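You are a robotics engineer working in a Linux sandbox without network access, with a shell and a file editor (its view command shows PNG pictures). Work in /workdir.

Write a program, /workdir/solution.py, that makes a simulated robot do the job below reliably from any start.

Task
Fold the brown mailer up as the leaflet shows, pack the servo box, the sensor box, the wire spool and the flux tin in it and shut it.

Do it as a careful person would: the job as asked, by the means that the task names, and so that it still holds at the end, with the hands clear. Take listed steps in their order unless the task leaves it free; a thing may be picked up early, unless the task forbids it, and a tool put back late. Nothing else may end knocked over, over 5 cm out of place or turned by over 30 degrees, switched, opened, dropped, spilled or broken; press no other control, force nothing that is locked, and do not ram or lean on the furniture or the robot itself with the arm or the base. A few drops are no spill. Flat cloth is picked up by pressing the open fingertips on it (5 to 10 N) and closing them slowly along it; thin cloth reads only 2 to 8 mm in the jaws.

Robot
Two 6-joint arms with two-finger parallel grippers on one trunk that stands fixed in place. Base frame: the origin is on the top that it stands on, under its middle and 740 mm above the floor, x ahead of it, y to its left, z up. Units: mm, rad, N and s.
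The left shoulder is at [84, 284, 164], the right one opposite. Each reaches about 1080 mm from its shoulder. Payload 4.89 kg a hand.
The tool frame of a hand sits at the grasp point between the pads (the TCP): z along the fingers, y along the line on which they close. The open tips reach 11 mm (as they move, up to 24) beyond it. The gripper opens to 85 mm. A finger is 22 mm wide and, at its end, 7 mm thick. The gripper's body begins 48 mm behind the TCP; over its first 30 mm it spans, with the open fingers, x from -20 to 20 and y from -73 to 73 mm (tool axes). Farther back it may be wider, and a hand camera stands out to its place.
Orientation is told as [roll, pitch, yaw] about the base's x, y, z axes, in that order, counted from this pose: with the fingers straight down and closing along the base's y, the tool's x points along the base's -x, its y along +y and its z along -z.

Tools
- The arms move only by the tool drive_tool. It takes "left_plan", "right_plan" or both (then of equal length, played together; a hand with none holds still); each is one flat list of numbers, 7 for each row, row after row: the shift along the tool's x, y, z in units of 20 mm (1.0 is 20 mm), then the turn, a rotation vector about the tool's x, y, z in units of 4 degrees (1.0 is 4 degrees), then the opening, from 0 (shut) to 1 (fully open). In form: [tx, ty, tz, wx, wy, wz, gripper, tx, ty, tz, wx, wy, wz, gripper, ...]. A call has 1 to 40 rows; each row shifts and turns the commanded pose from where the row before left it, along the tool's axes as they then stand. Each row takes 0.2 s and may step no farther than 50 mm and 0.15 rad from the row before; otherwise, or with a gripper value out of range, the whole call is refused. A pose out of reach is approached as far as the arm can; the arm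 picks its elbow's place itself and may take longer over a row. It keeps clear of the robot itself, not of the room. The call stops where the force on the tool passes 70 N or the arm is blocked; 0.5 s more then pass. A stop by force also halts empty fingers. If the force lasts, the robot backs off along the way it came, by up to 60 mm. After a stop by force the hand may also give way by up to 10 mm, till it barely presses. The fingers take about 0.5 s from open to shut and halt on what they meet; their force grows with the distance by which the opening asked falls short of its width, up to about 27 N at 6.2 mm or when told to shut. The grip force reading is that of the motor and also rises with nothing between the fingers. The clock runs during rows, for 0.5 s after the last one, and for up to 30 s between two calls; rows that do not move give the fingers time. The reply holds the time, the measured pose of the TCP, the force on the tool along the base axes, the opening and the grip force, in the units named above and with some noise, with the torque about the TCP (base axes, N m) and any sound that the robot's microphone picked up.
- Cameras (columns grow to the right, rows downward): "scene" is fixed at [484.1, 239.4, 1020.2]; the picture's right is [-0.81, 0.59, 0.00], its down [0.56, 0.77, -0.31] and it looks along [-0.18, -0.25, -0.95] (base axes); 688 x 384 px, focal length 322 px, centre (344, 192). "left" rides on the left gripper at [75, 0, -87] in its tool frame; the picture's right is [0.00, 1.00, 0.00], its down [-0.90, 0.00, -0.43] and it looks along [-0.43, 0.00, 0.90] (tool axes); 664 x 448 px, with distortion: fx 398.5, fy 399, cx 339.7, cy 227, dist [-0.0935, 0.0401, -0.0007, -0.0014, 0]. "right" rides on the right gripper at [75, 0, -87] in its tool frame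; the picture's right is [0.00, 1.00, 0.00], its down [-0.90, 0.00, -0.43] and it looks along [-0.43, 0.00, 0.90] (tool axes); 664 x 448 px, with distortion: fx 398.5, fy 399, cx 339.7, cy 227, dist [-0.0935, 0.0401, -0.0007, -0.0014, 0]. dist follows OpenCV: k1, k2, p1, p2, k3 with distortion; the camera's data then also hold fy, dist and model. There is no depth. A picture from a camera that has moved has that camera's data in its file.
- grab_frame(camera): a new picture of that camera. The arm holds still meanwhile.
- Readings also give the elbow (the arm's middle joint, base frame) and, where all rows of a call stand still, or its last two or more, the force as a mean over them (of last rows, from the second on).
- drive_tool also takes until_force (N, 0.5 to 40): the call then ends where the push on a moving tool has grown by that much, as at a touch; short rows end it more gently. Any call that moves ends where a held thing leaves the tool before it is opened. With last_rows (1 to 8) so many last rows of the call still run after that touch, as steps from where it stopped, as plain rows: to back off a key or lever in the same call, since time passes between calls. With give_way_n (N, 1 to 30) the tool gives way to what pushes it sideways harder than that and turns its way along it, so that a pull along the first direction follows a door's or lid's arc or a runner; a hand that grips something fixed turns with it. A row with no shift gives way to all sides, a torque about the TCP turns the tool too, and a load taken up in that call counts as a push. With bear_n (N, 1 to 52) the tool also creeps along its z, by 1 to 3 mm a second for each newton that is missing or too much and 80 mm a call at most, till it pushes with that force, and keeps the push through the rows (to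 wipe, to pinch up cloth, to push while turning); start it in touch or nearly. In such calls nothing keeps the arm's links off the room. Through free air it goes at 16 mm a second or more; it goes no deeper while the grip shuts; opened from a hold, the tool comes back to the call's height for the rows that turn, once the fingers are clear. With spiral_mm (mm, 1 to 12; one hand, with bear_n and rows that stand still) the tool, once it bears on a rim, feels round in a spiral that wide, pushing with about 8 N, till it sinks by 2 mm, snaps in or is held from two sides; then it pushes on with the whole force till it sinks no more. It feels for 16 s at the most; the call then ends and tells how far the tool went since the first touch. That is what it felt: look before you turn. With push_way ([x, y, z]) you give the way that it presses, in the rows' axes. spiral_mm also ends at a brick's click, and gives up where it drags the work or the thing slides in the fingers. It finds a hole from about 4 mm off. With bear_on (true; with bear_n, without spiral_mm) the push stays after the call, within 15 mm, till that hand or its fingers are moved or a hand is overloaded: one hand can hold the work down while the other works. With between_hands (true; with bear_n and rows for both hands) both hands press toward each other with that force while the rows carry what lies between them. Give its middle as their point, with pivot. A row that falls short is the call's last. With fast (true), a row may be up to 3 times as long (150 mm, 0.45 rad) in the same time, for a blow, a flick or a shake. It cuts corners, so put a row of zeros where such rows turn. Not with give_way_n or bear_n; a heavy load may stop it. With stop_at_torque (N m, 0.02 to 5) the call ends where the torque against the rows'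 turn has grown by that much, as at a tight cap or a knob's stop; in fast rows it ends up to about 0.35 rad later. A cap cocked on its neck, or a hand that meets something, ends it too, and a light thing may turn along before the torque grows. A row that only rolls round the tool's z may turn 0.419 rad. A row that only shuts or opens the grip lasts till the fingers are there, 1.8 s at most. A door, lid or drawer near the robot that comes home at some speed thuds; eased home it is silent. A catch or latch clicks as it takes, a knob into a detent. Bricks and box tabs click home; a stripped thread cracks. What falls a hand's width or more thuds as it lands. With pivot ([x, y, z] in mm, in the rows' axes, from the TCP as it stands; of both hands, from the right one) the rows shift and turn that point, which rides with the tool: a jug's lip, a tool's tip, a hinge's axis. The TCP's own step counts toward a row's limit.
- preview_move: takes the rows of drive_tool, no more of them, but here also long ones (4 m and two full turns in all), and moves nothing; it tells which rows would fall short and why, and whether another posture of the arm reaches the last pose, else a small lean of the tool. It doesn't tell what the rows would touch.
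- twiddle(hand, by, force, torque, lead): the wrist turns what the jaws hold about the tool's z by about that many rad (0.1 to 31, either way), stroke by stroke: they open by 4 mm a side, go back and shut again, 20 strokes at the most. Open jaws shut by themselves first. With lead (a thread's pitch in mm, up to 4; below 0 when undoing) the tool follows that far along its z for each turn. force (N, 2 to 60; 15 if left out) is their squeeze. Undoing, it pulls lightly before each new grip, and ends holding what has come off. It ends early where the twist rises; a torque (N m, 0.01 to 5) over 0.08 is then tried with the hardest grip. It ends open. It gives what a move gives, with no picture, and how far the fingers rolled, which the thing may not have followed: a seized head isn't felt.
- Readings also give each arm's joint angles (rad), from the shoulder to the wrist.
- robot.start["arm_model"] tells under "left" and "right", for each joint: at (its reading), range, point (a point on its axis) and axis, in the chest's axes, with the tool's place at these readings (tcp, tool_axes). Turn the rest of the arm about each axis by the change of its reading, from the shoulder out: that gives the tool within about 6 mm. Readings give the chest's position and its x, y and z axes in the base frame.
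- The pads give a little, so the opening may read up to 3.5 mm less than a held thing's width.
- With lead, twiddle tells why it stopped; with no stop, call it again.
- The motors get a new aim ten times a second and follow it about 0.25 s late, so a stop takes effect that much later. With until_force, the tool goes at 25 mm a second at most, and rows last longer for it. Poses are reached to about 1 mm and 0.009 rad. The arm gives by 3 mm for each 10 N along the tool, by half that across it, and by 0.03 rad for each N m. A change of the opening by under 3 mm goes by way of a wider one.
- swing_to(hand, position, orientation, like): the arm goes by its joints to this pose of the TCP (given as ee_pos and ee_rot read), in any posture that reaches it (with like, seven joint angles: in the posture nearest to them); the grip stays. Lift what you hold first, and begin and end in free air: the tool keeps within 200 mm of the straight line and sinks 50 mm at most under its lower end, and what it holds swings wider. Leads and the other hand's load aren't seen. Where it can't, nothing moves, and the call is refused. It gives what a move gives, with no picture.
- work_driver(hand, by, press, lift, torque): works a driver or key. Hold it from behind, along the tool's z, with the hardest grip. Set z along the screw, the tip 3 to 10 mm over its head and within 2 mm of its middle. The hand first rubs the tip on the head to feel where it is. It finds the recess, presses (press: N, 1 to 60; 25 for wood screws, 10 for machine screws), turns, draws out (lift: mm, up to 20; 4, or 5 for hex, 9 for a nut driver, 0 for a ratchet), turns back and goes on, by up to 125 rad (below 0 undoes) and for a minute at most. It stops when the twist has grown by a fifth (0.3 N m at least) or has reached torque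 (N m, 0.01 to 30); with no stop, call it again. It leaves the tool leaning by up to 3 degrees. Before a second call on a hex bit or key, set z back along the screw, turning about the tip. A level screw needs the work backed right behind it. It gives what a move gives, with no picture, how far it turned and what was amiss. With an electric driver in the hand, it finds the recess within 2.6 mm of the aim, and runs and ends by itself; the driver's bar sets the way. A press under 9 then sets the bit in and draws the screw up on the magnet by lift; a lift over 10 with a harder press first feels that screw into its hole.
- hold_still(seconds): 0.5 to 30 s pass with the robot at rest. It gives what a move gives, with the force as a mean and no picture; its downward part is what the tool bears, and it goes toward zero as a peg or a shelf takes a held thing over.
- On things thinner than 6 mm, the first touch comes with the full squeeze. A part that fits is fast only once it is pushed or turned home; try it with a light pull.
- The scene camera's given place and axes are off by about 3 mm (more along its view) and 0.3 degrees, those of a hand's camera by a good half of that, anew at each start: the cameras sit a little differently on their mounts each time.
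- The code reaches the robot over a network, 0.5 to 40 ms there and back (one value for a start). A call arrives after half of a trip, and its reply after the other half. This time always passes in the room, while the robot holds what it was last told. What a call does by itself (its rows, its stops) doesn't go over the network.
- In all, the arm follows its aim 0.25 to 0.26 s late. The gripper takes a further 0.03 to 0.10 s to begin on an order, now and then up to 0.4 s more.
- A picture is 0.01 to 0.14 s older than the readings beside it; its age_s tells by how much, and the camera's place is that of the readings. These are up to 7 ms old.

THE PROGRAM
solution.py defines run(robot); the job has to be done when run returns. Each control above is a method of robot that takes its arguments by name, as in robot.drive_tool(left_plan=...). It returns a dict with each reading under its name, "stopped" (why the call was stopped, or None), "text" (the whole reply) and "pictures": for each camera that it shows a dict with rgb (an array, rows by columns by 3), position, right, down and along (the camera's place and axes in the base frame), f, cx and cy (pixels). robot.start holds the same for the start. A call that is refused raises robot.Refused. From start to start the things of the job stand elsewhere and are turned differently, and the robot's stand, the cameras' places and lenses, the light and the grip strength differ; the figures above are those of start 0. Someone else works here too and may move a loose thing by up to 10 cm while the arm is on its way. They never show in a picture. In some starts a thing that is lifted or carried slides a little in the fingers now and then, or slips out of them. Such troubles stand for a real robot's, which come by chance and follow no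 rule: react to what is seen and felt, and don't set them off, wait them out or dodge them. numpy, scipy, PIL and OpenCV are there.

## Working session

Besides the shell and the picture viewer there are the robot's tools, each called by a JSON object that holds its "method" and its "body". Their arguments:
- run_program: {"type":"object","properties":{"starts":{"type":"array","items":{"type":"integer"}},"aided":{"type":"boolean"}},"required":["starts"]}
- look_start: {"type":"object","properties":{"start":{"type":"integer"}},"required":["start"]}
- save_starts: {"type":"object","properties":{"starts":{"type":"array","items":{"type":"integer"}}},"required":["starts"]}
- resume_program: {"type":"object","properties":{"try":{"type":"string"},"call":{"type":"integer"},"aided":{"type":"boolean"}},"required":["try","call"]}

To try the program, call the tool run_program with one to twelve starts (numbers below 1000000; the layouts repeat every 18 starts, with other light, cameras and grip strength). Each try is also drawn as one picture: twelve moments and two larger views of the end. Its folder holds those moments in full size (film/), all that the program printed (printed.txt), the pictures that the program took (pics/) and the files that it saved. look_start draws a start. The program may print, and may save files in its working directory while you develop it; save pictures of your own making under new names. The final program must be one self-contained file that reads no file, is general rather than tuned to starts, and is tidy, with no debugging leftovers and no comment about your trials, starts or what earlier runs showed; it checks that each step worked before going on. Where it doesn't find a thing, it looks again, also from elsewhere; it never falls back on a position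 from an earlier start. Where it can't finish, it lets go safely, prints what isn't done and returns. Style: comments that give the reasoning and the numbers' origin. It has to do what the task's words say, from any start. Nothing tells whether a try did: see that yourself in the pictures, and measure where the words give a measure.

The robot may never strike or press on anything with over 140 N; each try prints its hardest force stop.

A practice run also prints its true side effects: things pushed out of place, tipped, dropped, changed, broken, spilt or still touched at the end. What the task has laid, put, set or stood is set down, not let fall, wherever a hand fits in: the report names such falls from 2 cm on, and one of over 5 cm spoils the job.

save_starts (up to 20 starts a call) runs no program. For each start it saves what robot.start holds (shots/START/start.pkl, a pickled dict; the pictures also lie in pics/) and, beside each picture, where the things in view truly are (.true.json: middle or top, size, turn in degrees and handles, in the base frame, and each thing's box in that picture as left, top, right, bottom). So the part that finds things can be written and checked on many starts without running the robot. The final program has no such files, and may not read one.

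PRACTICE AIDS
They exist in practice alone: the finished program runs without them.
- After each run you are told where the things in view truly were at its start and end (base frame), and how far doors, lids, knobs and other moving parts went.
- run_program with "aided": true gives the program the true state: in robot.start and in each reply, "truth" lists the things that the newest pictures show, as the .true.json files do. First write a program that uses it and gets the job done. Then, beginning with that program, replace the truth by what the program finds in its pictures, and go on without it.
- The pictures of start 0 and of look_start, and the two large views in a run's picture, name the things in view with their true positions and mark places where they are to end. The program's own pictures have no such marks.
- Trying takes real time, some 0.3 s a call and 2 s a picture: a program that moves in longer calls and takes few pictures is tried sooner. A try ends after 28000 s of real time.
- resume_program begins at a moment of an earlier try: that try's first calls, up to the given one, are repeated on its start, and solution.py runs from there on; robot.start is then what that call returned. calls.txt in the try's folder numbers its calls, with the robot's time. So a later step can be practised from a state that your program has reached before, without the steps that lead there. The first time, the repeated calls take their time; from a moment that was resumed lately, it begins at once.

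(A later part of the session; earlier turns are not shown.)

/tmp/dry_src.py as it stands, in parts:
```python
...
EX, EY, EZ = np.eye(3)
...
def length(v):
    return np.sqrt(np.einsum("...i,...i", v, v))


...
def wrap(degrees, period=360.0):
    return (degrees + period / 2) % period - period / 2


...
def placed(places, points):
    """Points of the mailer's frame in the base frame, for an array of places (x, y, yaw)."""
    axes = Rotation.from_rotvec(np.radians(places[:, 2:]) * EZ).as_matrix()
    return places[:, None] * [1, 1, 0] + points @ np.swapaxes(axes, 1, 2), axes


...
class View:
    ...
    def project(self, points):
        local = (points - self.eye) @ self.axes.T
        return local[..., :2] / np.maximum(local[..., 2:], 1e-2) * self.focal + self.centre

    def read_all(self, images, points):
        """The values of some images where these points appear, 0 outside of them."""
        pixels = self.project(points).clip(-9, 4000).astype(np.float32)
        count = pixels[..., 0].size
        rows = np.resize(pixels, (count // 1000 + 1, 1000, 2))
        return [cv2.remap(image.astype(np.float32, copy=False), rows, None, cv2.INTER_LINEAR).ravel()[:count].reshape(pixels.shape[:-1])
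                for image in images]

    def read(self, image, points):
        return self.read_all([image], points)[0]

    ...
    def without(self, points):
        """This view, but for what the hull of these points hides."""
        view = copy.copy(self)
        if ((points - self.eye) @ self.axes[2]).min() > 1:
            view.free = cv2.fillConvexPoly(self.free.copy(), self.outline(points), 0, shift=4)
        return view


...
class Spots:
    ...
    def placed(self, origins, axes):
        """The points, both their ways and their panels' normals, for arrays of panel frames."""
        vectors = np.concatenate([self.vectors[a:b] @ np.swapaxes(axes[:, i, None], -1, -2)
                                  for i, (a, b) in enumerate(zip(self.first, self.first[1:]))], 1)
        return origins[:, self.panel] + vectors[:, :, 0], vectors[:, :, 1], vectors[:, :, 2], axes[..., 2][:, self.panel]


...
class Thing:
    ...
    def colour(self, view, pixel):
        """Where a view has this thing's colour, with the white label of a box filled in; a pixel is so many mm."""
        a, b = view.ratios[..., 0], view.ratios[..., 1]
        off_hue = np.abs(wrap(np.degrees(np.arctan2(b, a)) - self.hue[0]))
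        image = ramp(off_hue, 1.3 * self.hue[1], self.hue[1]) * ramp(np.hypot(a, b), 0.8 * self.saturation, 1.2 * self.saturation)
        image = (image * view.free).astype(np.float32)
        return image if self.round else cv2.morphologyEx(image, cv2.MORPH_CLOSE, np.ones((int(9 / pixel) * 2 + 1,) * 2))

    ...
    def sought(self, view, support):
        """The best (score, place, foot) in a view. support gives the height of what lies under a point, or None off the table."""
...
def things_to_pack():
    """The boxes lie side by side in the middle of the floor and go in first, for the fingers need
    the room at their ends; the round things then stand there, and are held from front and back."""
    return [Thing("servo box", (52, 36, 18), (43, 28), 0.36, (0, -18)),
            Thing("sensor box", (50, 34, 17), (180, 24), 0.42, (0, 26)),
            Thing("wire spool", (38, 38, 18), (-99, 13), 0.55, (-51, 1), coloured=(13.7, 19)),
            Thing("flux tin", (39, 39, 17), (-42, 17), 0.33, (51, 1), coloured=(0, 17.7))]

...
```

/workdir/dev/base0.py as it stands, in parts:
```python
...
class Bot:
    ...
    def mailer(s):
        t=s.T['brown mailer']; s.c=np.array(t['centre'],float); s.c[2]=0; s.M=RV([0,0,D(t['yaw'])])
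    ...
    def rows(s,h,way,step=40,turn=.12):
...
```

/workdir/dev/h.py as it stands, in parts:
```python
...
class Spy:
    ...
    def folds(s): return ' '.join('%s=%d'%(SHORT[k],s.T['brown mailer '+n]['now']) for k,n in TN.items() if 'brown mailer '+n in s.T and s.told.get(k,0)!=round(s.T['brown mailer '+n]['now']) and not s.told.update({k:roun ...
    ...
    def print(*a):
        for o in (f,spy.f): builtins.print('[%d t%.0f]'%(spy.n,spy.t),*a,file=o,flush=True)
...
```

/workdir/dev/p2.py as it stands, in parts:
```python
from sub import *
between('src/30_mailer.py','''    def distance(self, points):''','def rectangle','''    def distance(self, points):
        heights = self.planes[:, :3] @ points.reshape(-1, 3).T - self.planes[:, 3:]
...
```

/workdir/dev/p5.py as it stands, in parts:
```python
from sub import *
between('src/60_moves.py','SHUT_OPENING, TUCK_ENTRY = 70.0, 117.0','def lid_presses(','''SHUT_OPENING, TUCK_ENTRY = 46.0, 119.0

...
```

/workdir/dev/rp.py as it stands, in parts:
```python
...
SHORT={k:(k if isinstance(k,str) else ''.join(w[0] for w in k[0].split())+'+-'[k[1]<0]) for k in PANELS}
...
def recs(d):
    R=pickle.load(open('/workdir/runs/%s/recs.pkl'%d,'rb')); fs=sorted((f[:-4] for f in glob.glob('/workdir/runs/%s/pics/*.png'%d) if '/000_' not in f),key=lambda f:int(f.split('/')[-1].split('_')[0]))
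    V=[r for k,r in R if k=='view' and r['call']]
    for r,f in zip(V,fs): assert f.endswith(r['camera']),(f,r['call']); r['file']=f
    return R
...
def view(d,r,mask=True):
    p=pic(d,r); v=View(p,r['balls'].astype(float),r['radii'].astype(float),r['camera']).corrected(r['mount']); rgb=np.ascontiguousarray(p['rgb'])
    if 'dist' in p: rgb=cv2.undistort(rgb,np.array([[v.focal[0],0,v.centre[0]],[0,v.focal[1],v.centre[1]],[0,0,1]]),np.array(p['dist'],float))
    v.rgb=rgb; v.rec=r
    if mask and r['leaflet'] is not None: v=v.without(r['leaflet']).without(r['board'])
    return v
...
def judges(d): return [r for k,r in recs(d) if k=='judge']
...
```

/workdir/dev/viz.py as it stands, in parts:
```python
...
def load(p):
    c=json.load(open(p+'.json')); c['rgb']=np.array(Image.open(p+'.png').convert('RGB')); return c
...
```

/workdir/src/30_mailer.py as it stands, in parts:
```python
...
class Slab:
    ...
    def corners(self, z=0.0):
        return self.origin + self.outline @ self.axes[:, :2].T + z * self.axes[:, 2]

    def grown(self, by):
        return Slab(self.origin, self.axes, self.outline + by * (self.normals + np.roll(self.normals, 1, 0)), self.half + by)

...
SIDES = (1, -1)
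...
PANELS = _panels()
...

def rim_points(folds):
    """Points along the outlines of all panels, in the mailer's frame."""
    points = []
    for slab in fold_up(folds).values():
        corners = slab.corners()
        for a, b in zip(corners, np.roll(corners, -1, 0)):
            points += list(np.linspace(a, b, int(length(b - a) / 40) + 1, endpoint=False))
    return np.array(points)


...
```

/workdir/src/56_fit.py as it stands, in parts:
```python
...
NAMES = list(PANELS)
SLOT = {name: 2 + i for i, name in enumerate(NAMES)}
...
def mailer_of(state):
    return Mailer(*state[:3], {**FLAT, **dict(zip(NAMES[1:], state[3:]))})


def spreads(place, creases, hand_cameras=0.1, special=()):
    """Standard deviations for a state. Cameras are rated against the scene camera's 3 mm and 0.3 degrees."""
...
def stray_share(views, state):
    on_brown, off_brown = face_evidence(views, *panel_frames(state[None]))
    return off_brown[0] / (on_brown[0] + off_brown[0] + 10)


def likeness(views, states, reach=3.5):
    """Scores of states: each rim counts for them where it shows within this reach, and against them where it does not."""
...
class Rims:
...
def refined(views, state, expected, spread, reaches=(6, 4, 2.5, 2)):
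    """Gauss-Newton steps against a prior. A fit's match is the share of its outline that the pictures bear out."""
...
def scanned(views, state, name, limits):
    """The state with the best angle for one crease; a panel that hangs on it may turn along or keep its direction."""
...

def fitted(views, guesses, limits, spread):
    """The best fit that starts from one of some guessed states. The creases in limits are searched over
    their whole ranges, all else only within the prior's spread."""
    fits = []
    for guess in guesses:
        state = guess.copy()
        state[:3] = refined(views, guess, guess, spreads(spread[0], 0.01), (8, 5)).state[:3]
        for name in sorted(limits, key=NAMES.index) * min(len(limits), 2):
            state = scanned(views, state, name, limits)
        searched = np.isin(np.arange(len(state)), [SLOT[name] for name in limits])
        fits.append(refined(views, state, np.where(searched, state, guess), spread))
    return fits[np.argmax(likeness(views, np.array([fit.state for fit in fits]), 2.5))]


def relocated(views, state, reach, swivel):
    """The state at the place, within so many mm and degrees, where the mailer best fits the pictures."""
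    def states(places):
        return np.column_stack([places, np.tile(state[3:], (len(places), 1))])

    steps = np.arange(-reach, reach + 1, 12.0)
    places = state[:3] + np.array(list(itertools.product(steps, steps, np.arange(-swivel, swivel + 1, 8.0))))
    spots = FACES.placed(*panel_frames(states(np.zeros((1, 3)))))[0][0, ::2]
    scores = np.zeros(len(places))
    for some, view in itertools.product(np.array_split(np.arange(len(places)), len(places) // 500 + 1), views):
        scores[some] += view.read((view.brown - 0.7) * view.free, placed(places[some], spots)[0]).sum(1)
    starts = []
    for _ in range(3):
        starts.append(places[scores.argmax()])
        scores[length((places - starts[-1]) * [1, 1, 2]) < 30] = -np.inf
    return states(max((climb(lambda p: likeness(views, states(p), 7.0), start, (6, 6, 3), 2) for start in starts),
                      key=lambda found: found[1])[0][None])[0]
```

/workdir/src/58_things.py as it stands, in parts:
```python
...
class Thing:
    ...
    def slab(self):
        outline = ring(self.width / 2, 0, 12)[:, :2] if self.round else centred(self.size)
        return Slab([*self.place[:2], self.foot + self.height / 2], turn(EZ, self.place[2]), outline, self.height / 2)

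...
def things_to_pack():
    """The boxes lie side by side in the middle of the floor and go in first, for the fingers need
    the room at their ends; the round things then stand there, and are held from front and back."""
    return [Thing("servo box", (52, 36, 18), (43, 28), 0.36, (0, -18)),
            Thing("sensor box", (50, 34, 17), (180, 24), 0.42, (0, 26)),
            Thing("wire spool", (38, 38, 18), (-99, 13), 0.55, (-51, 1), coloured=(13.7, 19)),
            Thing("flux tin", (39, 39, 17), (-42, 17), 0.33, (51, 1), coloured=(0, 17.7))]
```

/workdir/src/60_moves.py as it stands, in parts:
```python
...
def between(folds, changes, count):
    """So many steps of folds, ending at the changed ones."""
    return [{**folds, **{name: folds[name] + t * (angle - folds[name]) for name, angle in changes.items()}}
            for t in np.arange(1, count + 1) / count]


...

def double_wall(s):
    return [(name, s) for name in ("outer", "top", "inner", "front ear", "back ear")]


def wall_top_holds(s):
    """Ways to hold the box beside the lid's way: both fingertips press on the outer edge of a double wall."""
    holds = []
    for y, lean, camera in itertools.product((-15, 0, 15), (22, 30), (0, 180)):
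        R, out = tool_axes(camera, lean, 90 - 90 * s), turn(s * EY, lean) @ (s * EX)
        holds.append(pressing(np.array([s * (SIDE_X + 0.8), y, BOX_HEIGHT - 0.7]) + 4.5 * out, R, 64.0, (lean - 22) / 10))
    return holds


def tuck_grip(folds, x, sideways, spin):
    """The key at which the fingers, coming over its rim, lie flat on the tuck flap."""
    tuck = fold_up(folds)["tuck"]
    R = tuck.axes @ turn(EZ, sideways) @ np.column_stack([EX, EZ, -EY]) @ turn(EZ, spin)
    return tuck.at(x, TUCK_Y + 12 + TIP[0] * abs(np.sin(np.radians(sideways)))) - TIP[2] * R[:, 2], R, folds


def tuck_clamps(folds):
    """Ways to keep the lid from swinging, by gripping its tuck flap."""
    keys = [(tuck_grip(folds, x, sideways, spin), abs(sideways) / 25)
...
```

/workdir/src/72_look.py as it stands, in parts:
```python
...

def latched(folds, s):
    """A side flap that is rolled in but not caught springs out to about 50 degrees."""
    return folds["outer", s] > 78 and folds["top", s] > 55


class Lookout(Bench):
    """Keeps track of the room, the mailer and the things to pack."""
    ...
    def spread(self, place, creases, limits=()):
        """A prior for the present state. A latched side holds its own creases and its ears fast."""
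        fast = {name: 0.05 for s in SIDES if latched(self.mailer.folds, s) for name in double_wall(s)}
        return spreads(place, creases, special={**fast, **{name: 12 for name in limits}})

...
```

View /tmp/s.png

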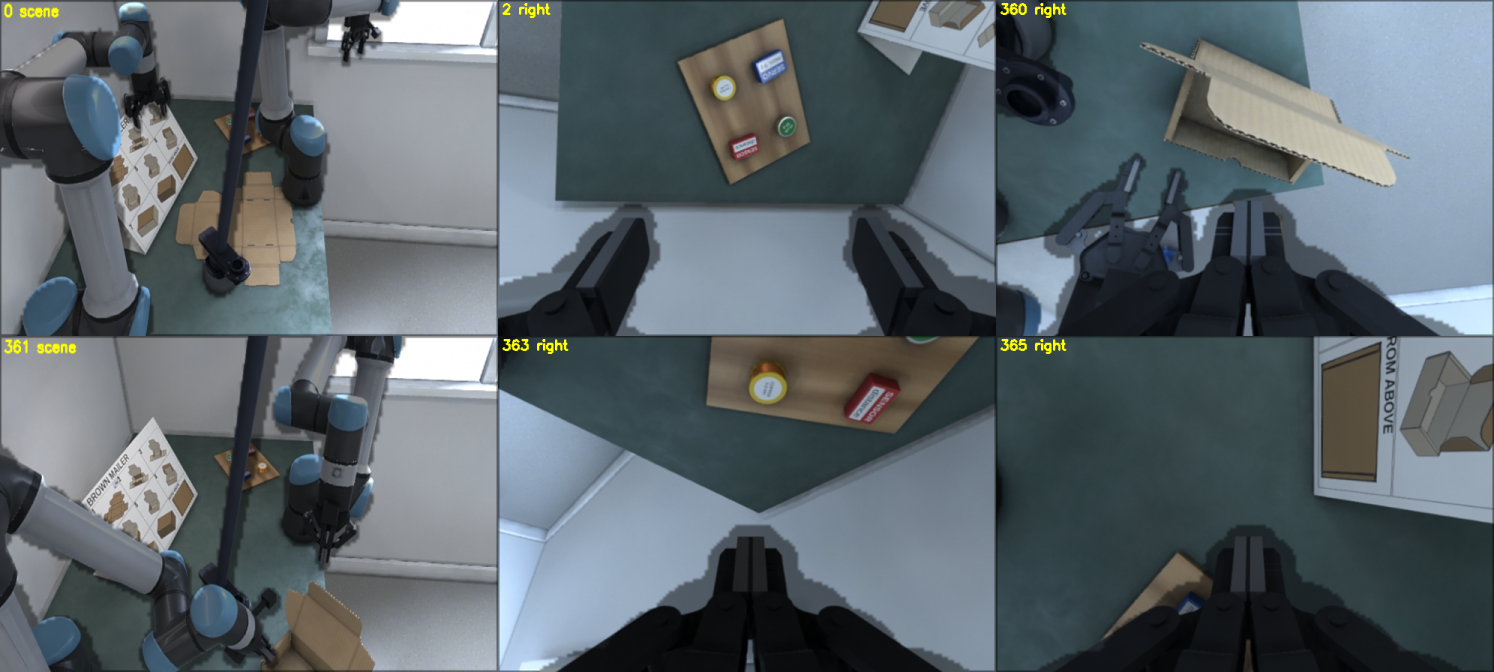

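```bash
cd /workdir; cat > /tmp/a.py <<'EOF'
exec(open('/workdir/dev/rp.py').read())
for s in (0,2,5,7,11,12,31):
    d='043_start%d'%s; last={}
    for k,r in recs(d):
        if k!='view': continue
        for t in r['truth']:
            if 'centre' in t and 'mailer' not in t['name']:
                c=np.r_[t['centre'][:2],t['yaw']]; n=t['name']
                if n in last and length(c-last[n][0])>2.5 and n not in('servo box','sensor box','wire spool','flux tin'): print(s,n,last[n],c,r['call'])
                last[n]=c,r['call']
print(last.keys())
T=things_to_pack()
for d in sorted(glob.glob('/workdir/runs/04[23]_*')):
    d=d.split('/')[-1]; out={t.name:[] for t in T}
    V=[r for k,r in recs(d) if k=='view' and r['camera']!='scene' and r['call']]
    V=[r for r in V if any(t['name']=='servo box' for t in r['truth'])]
    for r in V[::max(1,len(V)//8)]:
        v=view(d,r,False)
        for t in T:
            for u in r['truth']:
                if u['name']==t.name and u['centre'][2]<20:
                    pts=placed(np.array([[*u['centre'][:2],u['yaw']]]),t.marks[(t.signs>0)&(t.marks[:,2]>0)]*[.95,.95,1])[0][0]+(u['centre'][2]-t.height/2)*EZ
                    a,b,f=v.read_all([v.ratios[...,0],v.ratios[...,1],v.free],pts)
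                    if f.mean()>.9 and length(pts[0]-v.eye)<600: a,b=np.median(a),np.median(b); out[t.name].append('%d/%.2f'%(np.degrees(np.arctan2(b,a)),np.hypot(a,b)))
    print(d,*['| %s %s'%(k[:4],' '.join(o[:4])) for k,o in out.items()])
EOF
python3 /tmp/a.py
```

```text
dict_keys(['wire spool', 'sensor box', 'servo box', 'flux tin', 'packing board'])
042_start0 | serv 55/0.51 52/0.55 73/0.26 | sens -176/0.64 | wire -100/0.76 | flux -41/0.61
042_start1 | serv 66/0.29 | sens -169/0.56 | wire -104/0.56 | flux -44/0.50
042_start10 | serv 75/0.21 | sens -168/0.48 | wire -105/0.55 | flux -43/0.34
042_start11 | serv 100/0.07 | sens -158/0.43 | wire -108/0.50 | flux -40/0.43
042_start16 | serv 61/0.43 63/0.33 61/0.38 | sens -176/0.34 176/0.29 | wire -103/0.71 | flux -47/0.29 -47/0.37 -52/0.23
042_start2 | serv 67/0.29 | sens -167/0.56 | wire -102/0.69 | flux -42/0.58
042_start7 | serv 71/0.24 121/0.08 52/0.40 | sens  | wire -101/0.72 | flux -46/0.51 -44/0.58 -77/0.29 -35/0.73
042_start9 | serv 51/0.47 51/0.45 60/0.36 62/0.23 | sens -174/0.62 | wire  | flux -42/0.77 -49/0.42
043_start0 | serv 55/0.50 44/0.86 59/0.36 | sens -176/0.63 -173/0.67 -123/0.38 | wire -100/0.77 | flux -42/0.61 -41/0.74 -46/0.40 -124/0.38
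043_start11 | serv 101/0.06 54/0.63 56/0.50 -126/0.36 | sens -160/0.41 -176/0.74 -125/0.36 | wire -108/0.51 -102/0.80 -126/0.36 | flux -40/0.45 -40/0.69 -35/0.53 -126/0.34
043_start12 | serv 58/0.45 | sens -173/0.57 -175/0.62 -177/0.91 -177/0.67 | wire -102/0.62 -101/0.75 -97/1.12 | flux -42/0.53 -46/0.40 -46/0.40
043_start2 | serv 68/0.29 | sens -167/0.56 | wire -102/0.69 | flux -42/0.57
043_start31 | serv 89/0.13 | sens -170/0.60 | wire -105/0.66 | flux -55/0.39
043_start5 | serv 54/0.42 51/0.61 53/0.45 | sens -174/0.66 -173/0.81 -130/0.39 | wire -102/0.75 -99/1.03 -104/0.86 -101/0.86 | flux -45/0.45 -37/0.25
043_start7 | serv 73/0.21 40/0.91 46/0.75 68/0.27 | sens -175/0.95 -177/0.93 -174/0.69 | wire -101/0.73 -103/0.69 | flux -46/0.51
```

```bash
cd /workdir; cat > /tmp/a.py <<'EOF'
exec(open('/workdir/dev/rp.py').read())
T=things_to_pack(); t=T[0]; rows=[]
for d in ('043_start31','043_start11','042_start10','043_start7','042_start1','043_start2'):
    V=[r for k,r in recs(d) if k=='view' and r['camera']!='scene' and r['call']]
    r=[r for r in V if any(u['name']=='servo box' for u in r['truth'])][0]; v=view(d,r,False); u=[u for u in r['truth'] if u['name']=='servo box'][0]
    x,y=v.project(np.array(u['centre'])).astype(int); c=lambda im:cv2.resize(im[max(y-40,0):y+40,max(x-40,0):x+40],(240,240),interpolation=cv2.INTER_NEAREST)
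    a,b=v.ratios[...,0],v.ratios[...,1]
    g=lambda im:np.dstack([(np.clip(im,0,1)*255).astype(np.uint8)]*3)
    rows.append(np.vstack([c(v.rgb),c(g(np.hypot(a,b))),c(g(t.colour(v,length(u['centre']-v.eye)/400)))]))
    m=(c(b)>0.15); print(d,r['call'],np.percentile(np.degrees(np.arctan2(c(b),c(a)))[m],[10,50,90]),np.percentile(np.hypot(c(a),c(b))[m],[10,50,90])*100,t.sought(v,lambda p:8.)[0])
cv2.imwrite('/tmp/s.png',np.hstack(rows)[...,::-1])
EOF
python3 /tmp/a.py
```

```text
043_start31 2 [61.2 74.3 88.2] [17.1 25.1 46.4] 0.2031625434756279
043_start11 2 [55.4 62.7 74.7] [19.3 32.6 57.7] 0.4440836161375045
042_start10 2 [52.8 59.5 76.2] [19.9 34.2 59.9] 0.22715557614962262
043_start7 2 [44.6 53.1 70.4] [21.5 40.4 72.8] 0.37628011902173364
042_start1 2 [54.5 59.8 80.1] [18.8 29.8 55.7] 0.36661434173583984
043_start2 2 [44.2 55.3 69.8] [21.  40.7 75.2] 0.49037026365598035
```

View /tmp/s.png

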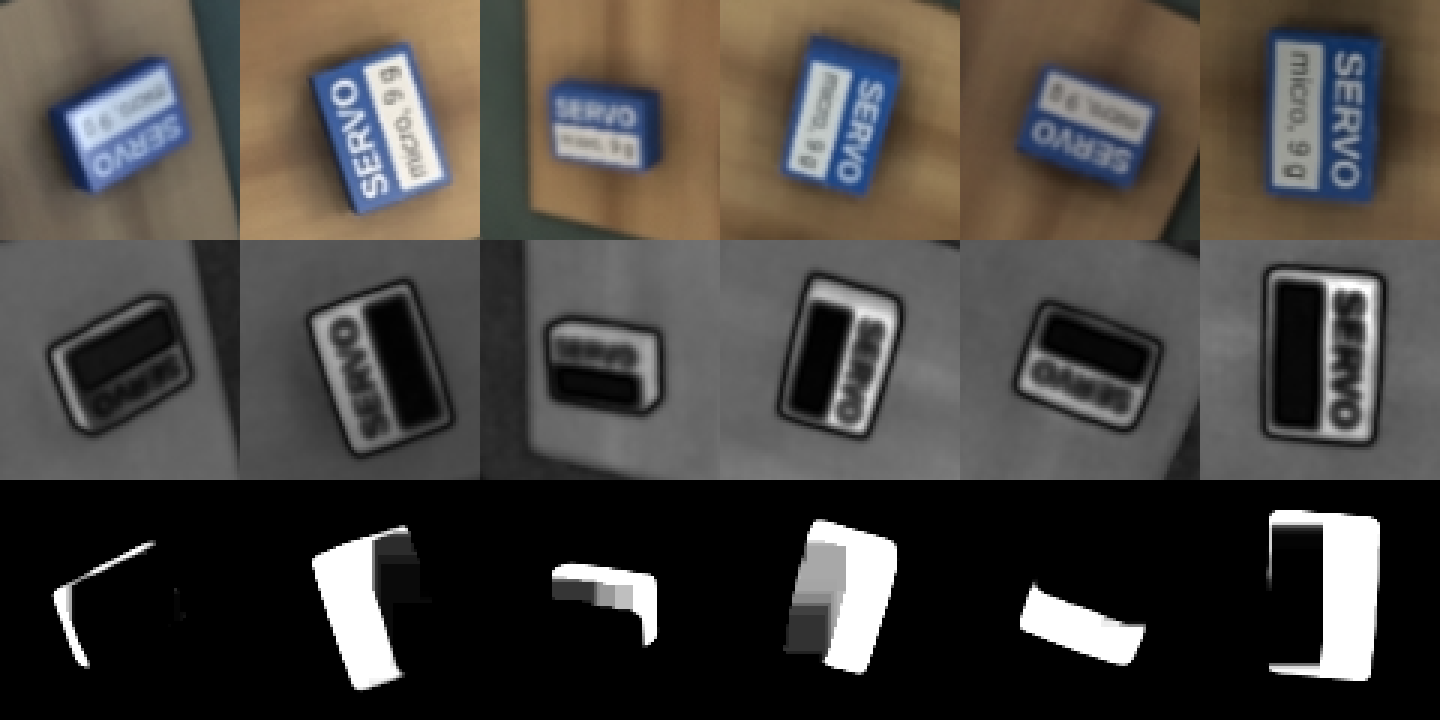

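```bash
cd /workdir; grep -h room runs/043_start{0,11,5,7}/log.txt | cut -c1-200; grep -n "^LAY" -A8 dev/x0.py | cut -c1-420; grep -n "def true_room" -A10 dev/x0.py | cut -c1-250;  R(){ awk -v a=$2 -v b=$3 '{n=$1; gsub(/[#\[]/,"",n); if(n+0>=a&&n+0<=b)print}' runs/043_start$1/rows.txt | grep -v judge | cut -c1-${4:-200}; }; R 11 595 600
```

```text
[0 t0]     room True table [  0. -70.] 0 leaflet [-194.1 -102.1] 88 [] board [255. 285.] 12 [(array([258., 287.]), 13.0)] blank [305. -85.  75.]
[7 t14]     room True table [-10. -70.] 0 leaflet [-185.5  -97.5] 85 [] board [255. 285.] 12 [(array([258., 287.]), 13.0)] blank [305. -85.  75.]
[0 t0]     room True table [350.  30.] 0 leaflet [529.6 136.7] -101 [(array([528., 144.]), -100.0)] board [ 255. -310.] 164 [(array([ 254., -313.]), 166.0)] blank [125.  70. -85.]
[7 t11]     room True table [350.  30.] 0 leaflet [525.6 138.8] -103 [(array([528., 144.]), -100.0)] board [ 255. -310.] 164 [(array([ 254., -313.]), 166.0)] blank [125.  75. -85.]
[0 t0]     room False table [-10. -80.] 0 leaflet [-202.   -27.5] 92 [] board [270. 365.] 168 [(array([273., 366.]), -10.0)] blank [295. -85.  60.]
[7 t16]     room True table [  0. -80.] 0 leaflet [-194.  -40.] 91 [] board [270. 365.] 168 [(array([273., 366.]), -10.0)] blank [300. -85.  60.]
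[0 t0]     room True table [-60. -60.] -0 leaflet [-249.9  -75.4] 80 [] board [120. 250.] 100 [(array([120., 240.]), 99.0)] blank [195. -85.  60.]
[7 t20]     room True table [-60. -60.] -0 leaflet [-237.   -75.4] 79 [] board [120. 240.] 100 [(array([120., 240.]), 99.0)] blank [205. -90.  60.]
15:LAY={0:((306,-88,73),(-180,-100,90),(258,287,13),420),1:((32,-217,-38),(367,54,-42),(368,-481,127),'B'),2:((323,-148,96),(-176,-100,89),(234,256,-99),420),3:((302,-85,120),(-180,-100,105),(275,279,32),420),
16-5:((302,-85,62),(-180,-20,90),(273,366,-10),420),6:((213,-89,70),(-228,-100,100),(238,346,-11),368),7:((212,-92,62),(-228,-100,85),(120,240,99),368),8:((13,-237,5),(367,27,-37),(414,-552,24),'B'),9:((252,-144,57),(-180,-100,90),(81,229,97),420),
17-10:((21,-196,-24),(341,66,-41),(450,-440,0),'B'),11:((126,80,-87),(528,144,-100),(254,-313,166),'C'),12:((200,-107,127),(-228,-100,90),(255,263,-100),368),13:((62,-210,-40),(402,15,-58),(400,-520,0),'B'),14:((56,-205,-65),(361,45,-56),(376,-535,73),'B'),
18-15:((32,-207,-16),(352,60,-32),(406,-560,148),'B'),16:((149,-39,-96),(527,122,-86),(264,-382,-29),'C'),17:((253,-73,103),(-228,-100,105),(208,251,-87),368)}
19-def true_room(k):
20-    m,l,bd,fam=LAY[k]; corner,inw={'B':((365,-810),45),'C':((-70,-590),0)}.get(fam) or ((fam,530),180)
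21-    c=np.array([*corner,0.]); table=Slab(c,turn(EZ,inw),rectangle(0,850,0,1200),0)
22-    return Room(table,[wall(corner,inw+90),wall((c+850*heading(inw))[:2],inw+180)],[leaflet_true(l,l[2]),Slab([bd[0],bd[1],13],turn(EZ,bd[2]),rectangle(-95,95,-120,120),14)])
23-class Spy:
19:def true_room(k):
20-    m,l,bd,fam=LAY[k]; corner,inw={'B':((365,-810),45),'C':((-70,-590),0)}.get(fam) or ((fam,530),180)
21-    c=np.array([*corner,0.]); table=Slab(c,turn(EZ,inw),rectangle(0,850,0,1200),0)
22-    return Room(table,[wall(corner,inw+90),wall((c+850*heading(inw))[:2],inw+180)],[leaflet_true(l,l[2]),Slab([bd[0],bd[1],13],turn(EZ,bd[2]),rectangle(-95,95,-120,120),14)])
23-class Spy:
24-    def __init__(s,robot): s.r=robot; s.start=robot.start; s.T={}; s.seen=set(); s.note(robot.start); s.log=False; s.b=None; s.n=0; s.told={}
25-    def note(s,l):
26-        s.seen=set()
27-        for t in l.get('truth',[]): s.T[t['name']]=t; s.seen.add(t['name'])
28-        return l
29-    def folds(s,every=False): return ' '.join('%s%s=%d'%(SHORT[k],'' if 'brown mailer '+n in s.seen else '?',s.T['brown mailer '+n]['now']) for k,n in TN.items() if 'brown mailer '+n in s.T and abs(s.T['brown mailer '+n]['now'])>1 and (every or s.
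[595 t1311]     glance moved [-61.2  99.8  -0.2] err [ 50.  103.9  -0.4]  BAD
[595 t1311] (the mailer is not as it was)
 #596 l t1321 [-760.6 -312.7  118.7] F [-0.4 -0.  -0.4] w0.0  H [ 0.6 -0.1 -0.3] [0. 0.] 0   ['heard: thud']
 #597 r t1322 [-675.6 -396.4  533.5] F [-0.4  0.2  0.5] w36.3  H [-0.3 -0.2 -0.3] [0. 0.] 0  stopped in row 1 (left hand): the held thing left the tool; the commanded pose is now the measured one 
 #598 r t1326 [-329.6 -358.9  445.5] F [ 0.5  1.2 -0.2] w36.3  H [-0.2 -0.  -0.5] [0. 0.] 0  stopped in row 14 (right hand): the arm was blocked; the commanded pose is now the measured one 
[598 t1326]     LOOK FAILED the right arm did not get through: stopped in row 14 (right hand): the arm was blocked; the commanded pose is now the measured one
[598 t1326]     look err [0. 0. 0.]  
 #599 l t1330 [-657.1 -220.   308.6] F [0.2 0.3 0.1] w0.0  H [-0.9 -0.  -0.9] [0. 0.] 0   
[600 t1330]     things 600 left flux [-0.1  0.4  0.  -0.5]
```

View /workdir/runs/043_start11/film.png

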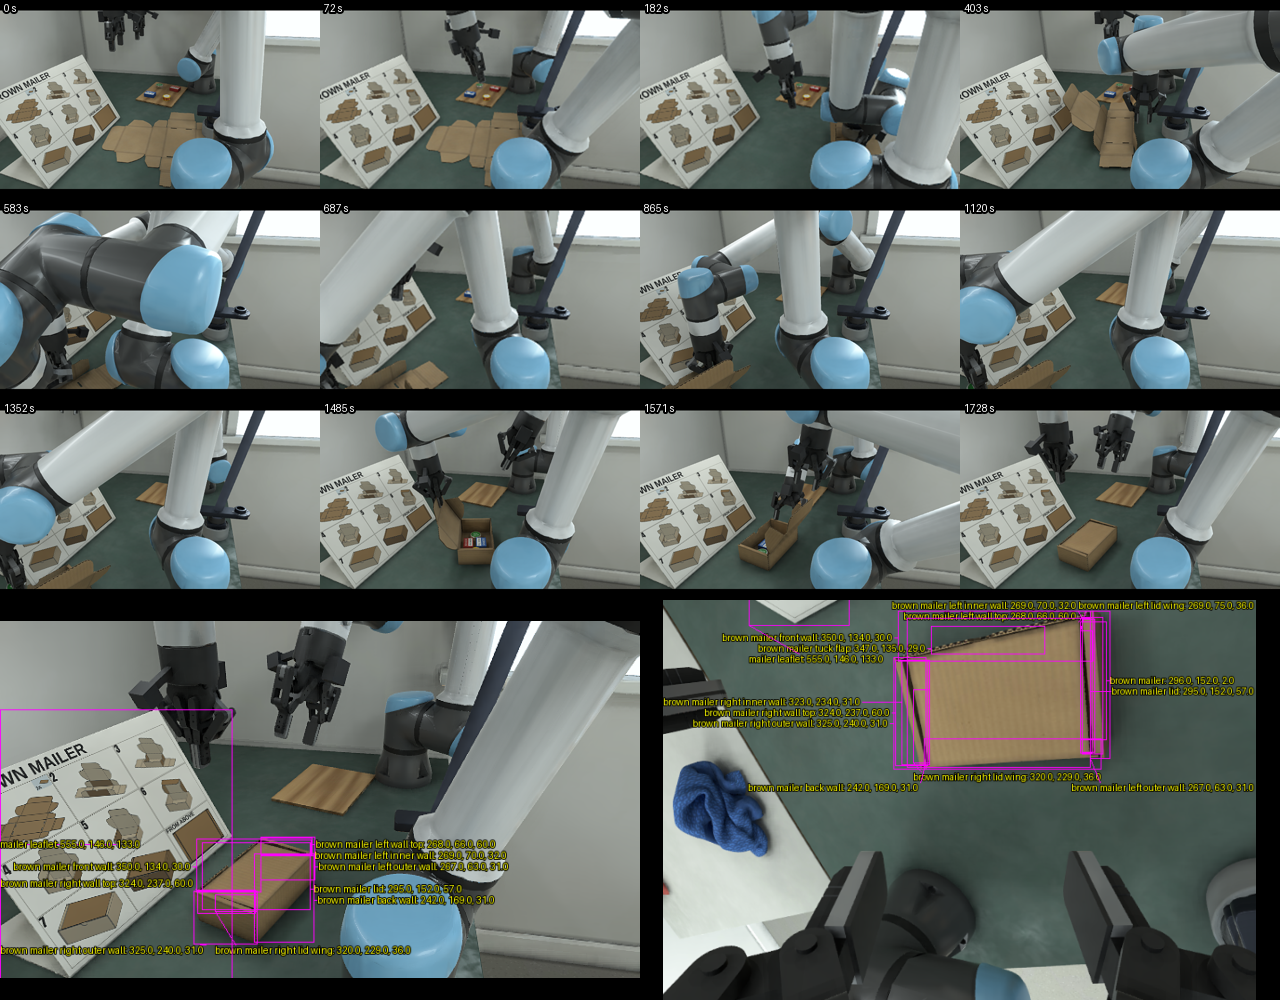

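```bash
cd /workdir
python3 - <<'EOF'
from dev.sub import *
# --- fast creases
sub('src/30_mailer.py','''def rim_points(folds):''','''def double_wall(s):
    return [(name, s) for name in ("outer", "top", "inner", "front ear", "back ear")]


def latched(folds, s):
    """A side flap that is rolled in but not caught springs out to about 50 degrees."""
    return folds["outer", s] > 78


def shut(folds):
    """So does a lid whose tuck flap is not in."""
    return folds["lid"] > 78


def held_fast(folds):
    """The creases that are kept at a right angle by the box itself."""
    if shut(folds):
        return list(PANELS)[1:]
    return [name for s in SIDES if latched(folds, s) for name in double_wall(s)]


def rim_points(folds):''')
sub('src/60_moves.py','''def double_wall(s):
    return [(name, s) for name in ("outer", "top", "inner", "front ear", "back ear")]


''','')
sub('src/72_look.py','''def latched(folds, s):
    """A side flap that is rolled in but not caught springs out to about 50 degrees."""
    return folds["outer", s] > 78 and folds["top", s] > 55


''','')
between('src/56_fit.py','def fitted(','def relocated(','''def fitted(views, guesses, limits, spread):
    """The best fit that starts from one of some guessed states. The creases in limits are searched over
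    their whole ranges, all else only within the prior's spread."""
    fits = []
    for guess in guesses:
        fast = [SLOT[name] for name in held_fast(mailer_of(guess).folds)]
        loose = [name for name in NAMES if name in limits and SLOT[name] not in fast]
        guess, own_spread = guess.copy(), spread.copy()
        guess[fast], own_spread[fast] = 90, 0.05
        state = guess.copy()
        state[:3] = refined(views, guess, guess, spreads(spread[0], 0.01), (8, 5)).state[:3]
        for name in loose * min(len(loose), 2):
            state = scanned(views, state, name, limits)
        searched = np.isin(np.arange(len(state)), [SLOT[name] for name in loose])
        fits.append(refined(views, state, np.where(searched, state, guess), own_spread))
    return fits[np.argmax(likeness(views, np.array([fit.state for fit in fits]), 2.5))]


''')
sub('src/58_things.py','(43, 28), 0.36','(58, 32), 0.22')
EOF
cat > /tmp/a.py <<'EOF'
exec(open('/workdir/dev/rp.py').read())
# stats of glances and looks with masks for the things
T={t.name:t for t in things_to_pack()}
def masked(d,r,known):
    v=view(d,r)
    for u in r['truth']:
        if u['name'] in T:
            t=T[u['name']]; t.place=np.r_[u['centre'][:2],u['yaw']]; t.foot=u['centre'][2]-t.height/2; s=t.slab().grown(5)
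            v=v.without(np.vstack([s.corners(s.half),s.corners(-s.half)]))
    return v
out=[]
for s in sys.argv[1:]:
    d='043_start'+s; prev=None
    for j in judges(d):
        if j['truth'] is None or j['views'][0]['call']<25: continue
        V=[masked(d,r,0) for r in j['views']]; L=dict(j['limits']); g=j['guesses'][0]; tr=j['truth']
        if not L and len(j['guesses'])==1 and j['spread'][0]==3:
            row=[]
            for place,cr in ((3,1.5),(1.5,1.5),(1.5,2.5),(1.0,2.5)):
                f=fitted(V,[g],{},spreads(place,cr)); row.append(length((f.state-tr)[:2])+abs(wrap(f.state[2]-tr[2])))
            sh=[]
            for dx in ((30,0,0),(0,-30,0),(-12,10,0),(50,50,10)):
                g2=g.copy(); g2[:3]+=dx; f2=fitted(V,[g2],{},spreads(1.5,2.5)); sh+=[f2.match,stray_share(V,f2.state)]
            out.append((int(s),j['views'][0]['call'],length((g-tr)[:2])+abs(wrap(g[2]-tr[2])),*row,f.match,stray_share(V,f.state),*sh))
pickle.dump(out,open('/tmp/g%s.pkl'%sys.argv[1],'wb'))
EOF
(python3 /tmp/a.py 0 2 5 31 & python3 /tmp/a.py 7 11 12; wait); python3 - <<'EOF'
import pickle,numpy as np
np.set_printoptions(precision=2,suppress=True,linewidth=200)
o=np.array(pickle.load(open('/tmp/g0.pkl','rb'))+pickle.load(open('/tmp/g7.pkl','rb')))
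g=o[o[:,2]<10]; print(len(o),len(g))
print(np.percentile(g[:,2:],[2,10,50,90,97,100],axis=0))
print(o[(o[:,7]<.65)|(o[:,8]>.12)|(o[:,5]>4.5)][:,:9])
for th in ((.5,.2),(.6,.12),(.65,.15),(.7,.12)): print(th,[((g[:,k]<th[0])|(g[:,k+1]>th[1])).mean().round(2) for k in (7,9,11,13,15)])
EOF
```

```text
251 250
[[0.   0.34 0.3  0.27 0.24 0.61 0.   0.04 0.   0.05 0.   0.09 0.   0.05 0.  ]
 [0.35 0.63 0.58 0.6  0.56 0.82 0.   0.06 0.   0.08 0.02 0.14 0.   0.07 0.01]
 [1.39 1.38 1.3  1.31 1.24 0.98 0.   0.19 0.12 0.21 0.1  0.38 0.03 0.14 0.17]
 [2.85 3.   2.5  2.58 2.62 1.   0.02 0.53 0.26 0.62 0.26 0.75 0.13 0.31 0.46]
 [4.39 3.92 3.12 3.23 3.7  1.   0.04 0.69 0.33 0.71 0.34 0.83 0.17 0.51 0.56]
 [8.37 6.61 6.62 6.62 7.69 1.   0.3  1.   0.42 0.86 0.43 1.   0.32 1.   0.66]]
[[  0.   590.     6.84   5.71   6.44   6.44   6.62   0.97   0.01]
 [  2.   127.     1.76   2.85   1.89   1.85   1.8    0.51   0.02]
 [  2.   195.     5.86   4.58   5.39   5.37   5.77   0.26   0.07]
 [  5.    36.     2.07   2.05   2.06   2.07   2.07   0.61   0.01]
 [  5.   403.     4.23   5.18   4.73   4.9    4.59   0.91   0.  ]
 [ 31.    40.     0.29   0.64   0.44   0.39   0.34   0.64   0.21]
 [ 31.   236.     4.54   1.74   2.89   2.88   3.78   0.42   0.  ]
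 [ 31.   259.     0.39   1.69   0.86   0.85   0.61   0.63   0.  ]
 [  7.   463.     3.39   0.88   2.96   2.96   3.22   0.52   0.  ]
 [ 11.   176.   103.36 103.36 103.36 103.36 103.36   0.11   0.32]
 [ 11.   222.     0.83   2.84   1.2    1.31   1.     0.81   0.3 ]
 [ 11.   317.     1.02   0.79   0.95   1.     1.01   0.96   0.22]
 [ 11.   341.     8.37   1.47   6.62   6.62   7.69   0.84   0.01]
 [ 12.    41.     1.23   1.01   1.16   1.14   1.19   0.43   0.  ]]
(0.5, 0.2) [np.float64(0.02), np.float64(0.89), np.float64(0.84), np.float64(0.61), np.float64(0.97)]
(0.6, 0.12) [np.float64(0.03), np.float64(0.93), np.float64(0.9), np.float64(0.71), np.float64(0.98)]
(0.65, 0.15) [np.float64(0.04), np.float64(0.95), np.float64(0.92), np.float64(0.8), np.float64(0.98)]
(0.7, 0.12) [np.float64(0.05), np.float64(0.97), np.float64(0.96), np.float64(0.85), np.float64(0.99)]
```

```bash
cd /workdir; python3 - <<'EOF'
from dev.sub import *
sub('src/56_fit.py','''def relocated(views''','''def borne_out(views, fit, match):
    return fit.match > match and stray_share(views, fit.state) < 0.15


def refitted(views, wider_views, fit, guesses, limits, spread):
    """A fit that the pictures do not bear out is weighed against two others: that a panel of the long
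    chain was knocked, and that someone has moved the mailer. They have to be clearly better."""
    knocked = {name: fit.state[SLOT[name]] + np.array([-28, 20]) for name in ("back", "lid", "tuck")}
    loose, far = spread.copy(), np.r_[10, 10, 4, spread[3:]]
    loose[[SLOT[name] for name in knocked]] = 12
    fits = [fit, fitted(views, [fit.state], {**knocked, **limits}, loose),
            fitted(views, [relocated(wider_views, guess, 120, 24) for guess in guesses[:2]], limits, far)]
    scores = likeness(wider_views, np.array([fit.state for fit in fits]), 4.5)
    return fits[np.argmax(np.where([True] + [other.match > 0.62 for other in fits[1:]], scores - [0, 4, 6], -np.inf))]


def relocated(views''')
EOF
cat > /tmp/a.py <<'EOF'
exec(open('/workdir/dev/rp.py').read())
T={t.name:t for t in things_to_pack()}
def masked(d,r):
    v=view(d,r)
    for u in r['truth']:
        if u['name'] in T:
            t=T[u['name']]; t.place=np.r_[u['centre'][:2],u['yaw']]; t.foot=u['centre'][2]-t.height/2; s=t.slab().grown(5)
            v=v.without(np.vstack([s.corners(s.half),s.corners(-s.half)]))
    return v
def err(f,tr):
    m=mailer_of(f.state); fast=[SLOT[n] for n in held_fast(m.folds)]; e=f.state-tr; e[2]=wrap(e[2]); bad=[(SHORT[n],round(tr[SLOT[n]]),round(e[SLOT[n]])) for n in NAMES[1:] if abs(e[SLOT[n]])>7 and not (SLOT[n] in fast and n in held_fast(mailer_of(tr).folds))]
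    return length(e[:2])>3.5 or abs(e[2])>2 or bool(bad),'%s %s m%.2f'%(e[:3],bad,f.match)
rng=np.random.default_rng(0); n=0
for s in sys.argv[1:]:
    d='043_start'+s; SC=[r for k,r in recs(d) if k=='view' and r['camera']=='scene']
    for j in judges(d):
        if j['truth'] is None or j['views'][0]['call']<25 or j['spread'][0]==3: continue
        V=[masked(d,r) for r in j['views']]; L=dict(j['limits']); G=j['guesses']; tr=j['truth']; c=j['views'][-1]['call']
        for k in L:
            if k[0]=='outer': L[k]=(L[k][0],70)
            if k=='lid': L[k]=(L[k][0],min(L[k][1],75))
        f=fitted(V,G,L,j['spread']); b,t=err(f,tr); ok=borne_out(V,f,0.8); n+=1
        if b or not ok:
            sc=[masked(d,r) for r in SC if r['call']==c+1]; t0=time.time()
            f2=refitted(V,V+sc,f,G,L,j['spread']) if not ok else f
            print(s,c,len(V),len(sc),[SHORT[k] for k in L],'BAD' if b else '',t,'' if f2 is f else ('->',err(f2,tr)),flush=True)
print(n)
EOF
(python3 /tmp/a.py 0 2 5 31 > /tmp/o1 & python3 /tmp/a.py 7 11 12 >/tmp/o2; wait); cat /tmp/o1 /tmp/o2
```

```text
0 188 1 1 ['back', 'lid', 'tuck', 'be+', 'be-'] BAD [-37.    5.6  12. ] [('lid', -6, 8), ('tuck', 26, -16), ('be+', 0, -7)] m0.32 ('->', (False, '[0.8 0.4 0.5] [] m0.87'))
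0 225 1 0 ['be+', 'back'] BAD [-0.8  0.9  0.1] [('be+', 90, -92)] m0.99 
0 365 1 0 ['o+', 't+', 'i+', 'back'] BAD [-2.3  1.8 -0.5] [('o+', 90, -20), ('t+', 95, -9), ('i+', 85, -33)] m0.93 
2 205 1 1 ['o-'] BAD [-0.3 -1.9  0.3] [('back', 53, 22)] m0.55 ('->', (False, '[-0.4 -2.   0.3] [] m0.94'))
2 208 2 1 ['o-'] BAD [-0.5 -2.1  0.2] [('back', 53, 23)] m0.54 ('->', (False, '[-0.4 -2.   0.2] [] m0.93'))
2 211 3 1 ['o-'] BAD [-0.6 -2.3  0.2] [('back', 53, 23)] m0.53 ('->', (False, '[-0.4 -2.1  0.2] [] m0.92'))
2 256 2 0 ['o-', 't-', 'i-', 'back'] BAD [-0.9 -1.5 -0.2] [('o-', 56, -18), ('t-', 40, 14), ('i-', 65, -12)] m0.97 
5 192 1 0 ['be-', 'back'] BAD [0.4 0.9 0.3] [('be-', 10, -9)] m0.97 
31 242 1 1 [] BAD [-0.1 -0.6  0.2] [('back', 78, 12)] m0.68 ('->', (False, '[-0.1 -0.6  0.1] [] m0.97'))
31 245 2 1 [] BAD [-0.1 -0.6  0.2] [('back', 78, 12)] m0.68 ('->', (False, '[-0.  -0.5  0.1] [] m0.97'))
31 248 3 1 [] BAD [-0.  -0.5  0.2] [('back', 78, 11)] m0.68 ('->', (False, '[-0.  -0.5  0.1] [] m0.97'))
94
7 50 1 0 ['front', 'fe+', 'fe-'] BAD [1.6 0.3 0.6] [('fe-', -10, -7)] m0.99 
7 125 1 0 ['back', 'lid', 'tuck', 'be+', 'be-'] BAD [-0.5  0.1  0.1] [('tuck', 28, -7)] m0.94 
11 81 1 0 ['back', 'lid', 'tuck'] BAD [1.2 1.7 0.1] [('back', 85, -10), ('lid', 8, -8), ('tuck', 28, 21)] m1.00 
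11 96 1 1 [] BAD [30.  -2.2  2.9] [('tuck', 28, 21)] m0.12 ('->', (True, "[ 0.6 -1.1 -0.2] [('tuck', 28, 21)] m0.99"))
11 179 1 1 [] BAD [-2.2  0.7 -0.8] [('back', 65, 8)] m0.66 ('->', (False, '[-1.5  0.2 -0.1] [] m0.95'))
11 182 2 1 []  [-2.7 -0.7 -1.1] [] m0.66 ('->', (False, '[-1.6  0.  -0.1] [] m0.97'))
11 210 1 1 ['be+', 'back'] BAD [  3.3  32.3 -30.9] [('back', 81, -10)] m0.07 ('->', (True, "[3.5 0.3 1. ] [('be+', -2, 99)] m0.88"))
11 213 2 1 ['be+', 'back'] BAD [  1.7  32.3 -30.7] [('be+', 97, -100)] m0.06 ('->', (True, "[2.2 0.5 0.5] [('be+', 97, -92)] m0.96"))
11 264 1 1 ['fe+', 'front'] BAD [ 1.3  0.4 -0. ] [('back', 58, 9), ('lid', -35, 14)] m0.42 ('->', (False, '[ 1.5  0.5 -0.1] [] m0.96'))
11 267 2 1 ['fe+', 'front'] BAD [ 1.3  0.6 -0.1] [('back', 58, 10), ('lid', -35, 14)] m0.41 ('->', (False, '[ 1.4  0.6 -0.1] [] m0.96'))
11 270 3 1 ['fe+', 'front'] BAD [ 1.2  0.7 -0.1] [('back', 58, 10), ('lid', -34, 14)] m0.41 ('->', (False, '[ 1.4  0.6 -0.1] [] m0.96'))
11 289 1 1 ['be-', 'back'] BAD [ 1.   0.6 -0.8] [('be-', -2, 15)] m0.05 
11 292 2 1 ['be-', 'back']  [0.4 0.6 0.6] [] m0.52 
11 295 3 1 ['be-', 'back']  [ 0.4  0.6 -0.4] [] m0.35 
11 383 1 1 ['o+']  [ 0.7 -0.6 -0.1] [] m0.79 
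11 411 1 0 ['o+', 't+', 'i+', 'back'] BAD [-2.7  3.2 -0.3] [] m0.92 
82
```

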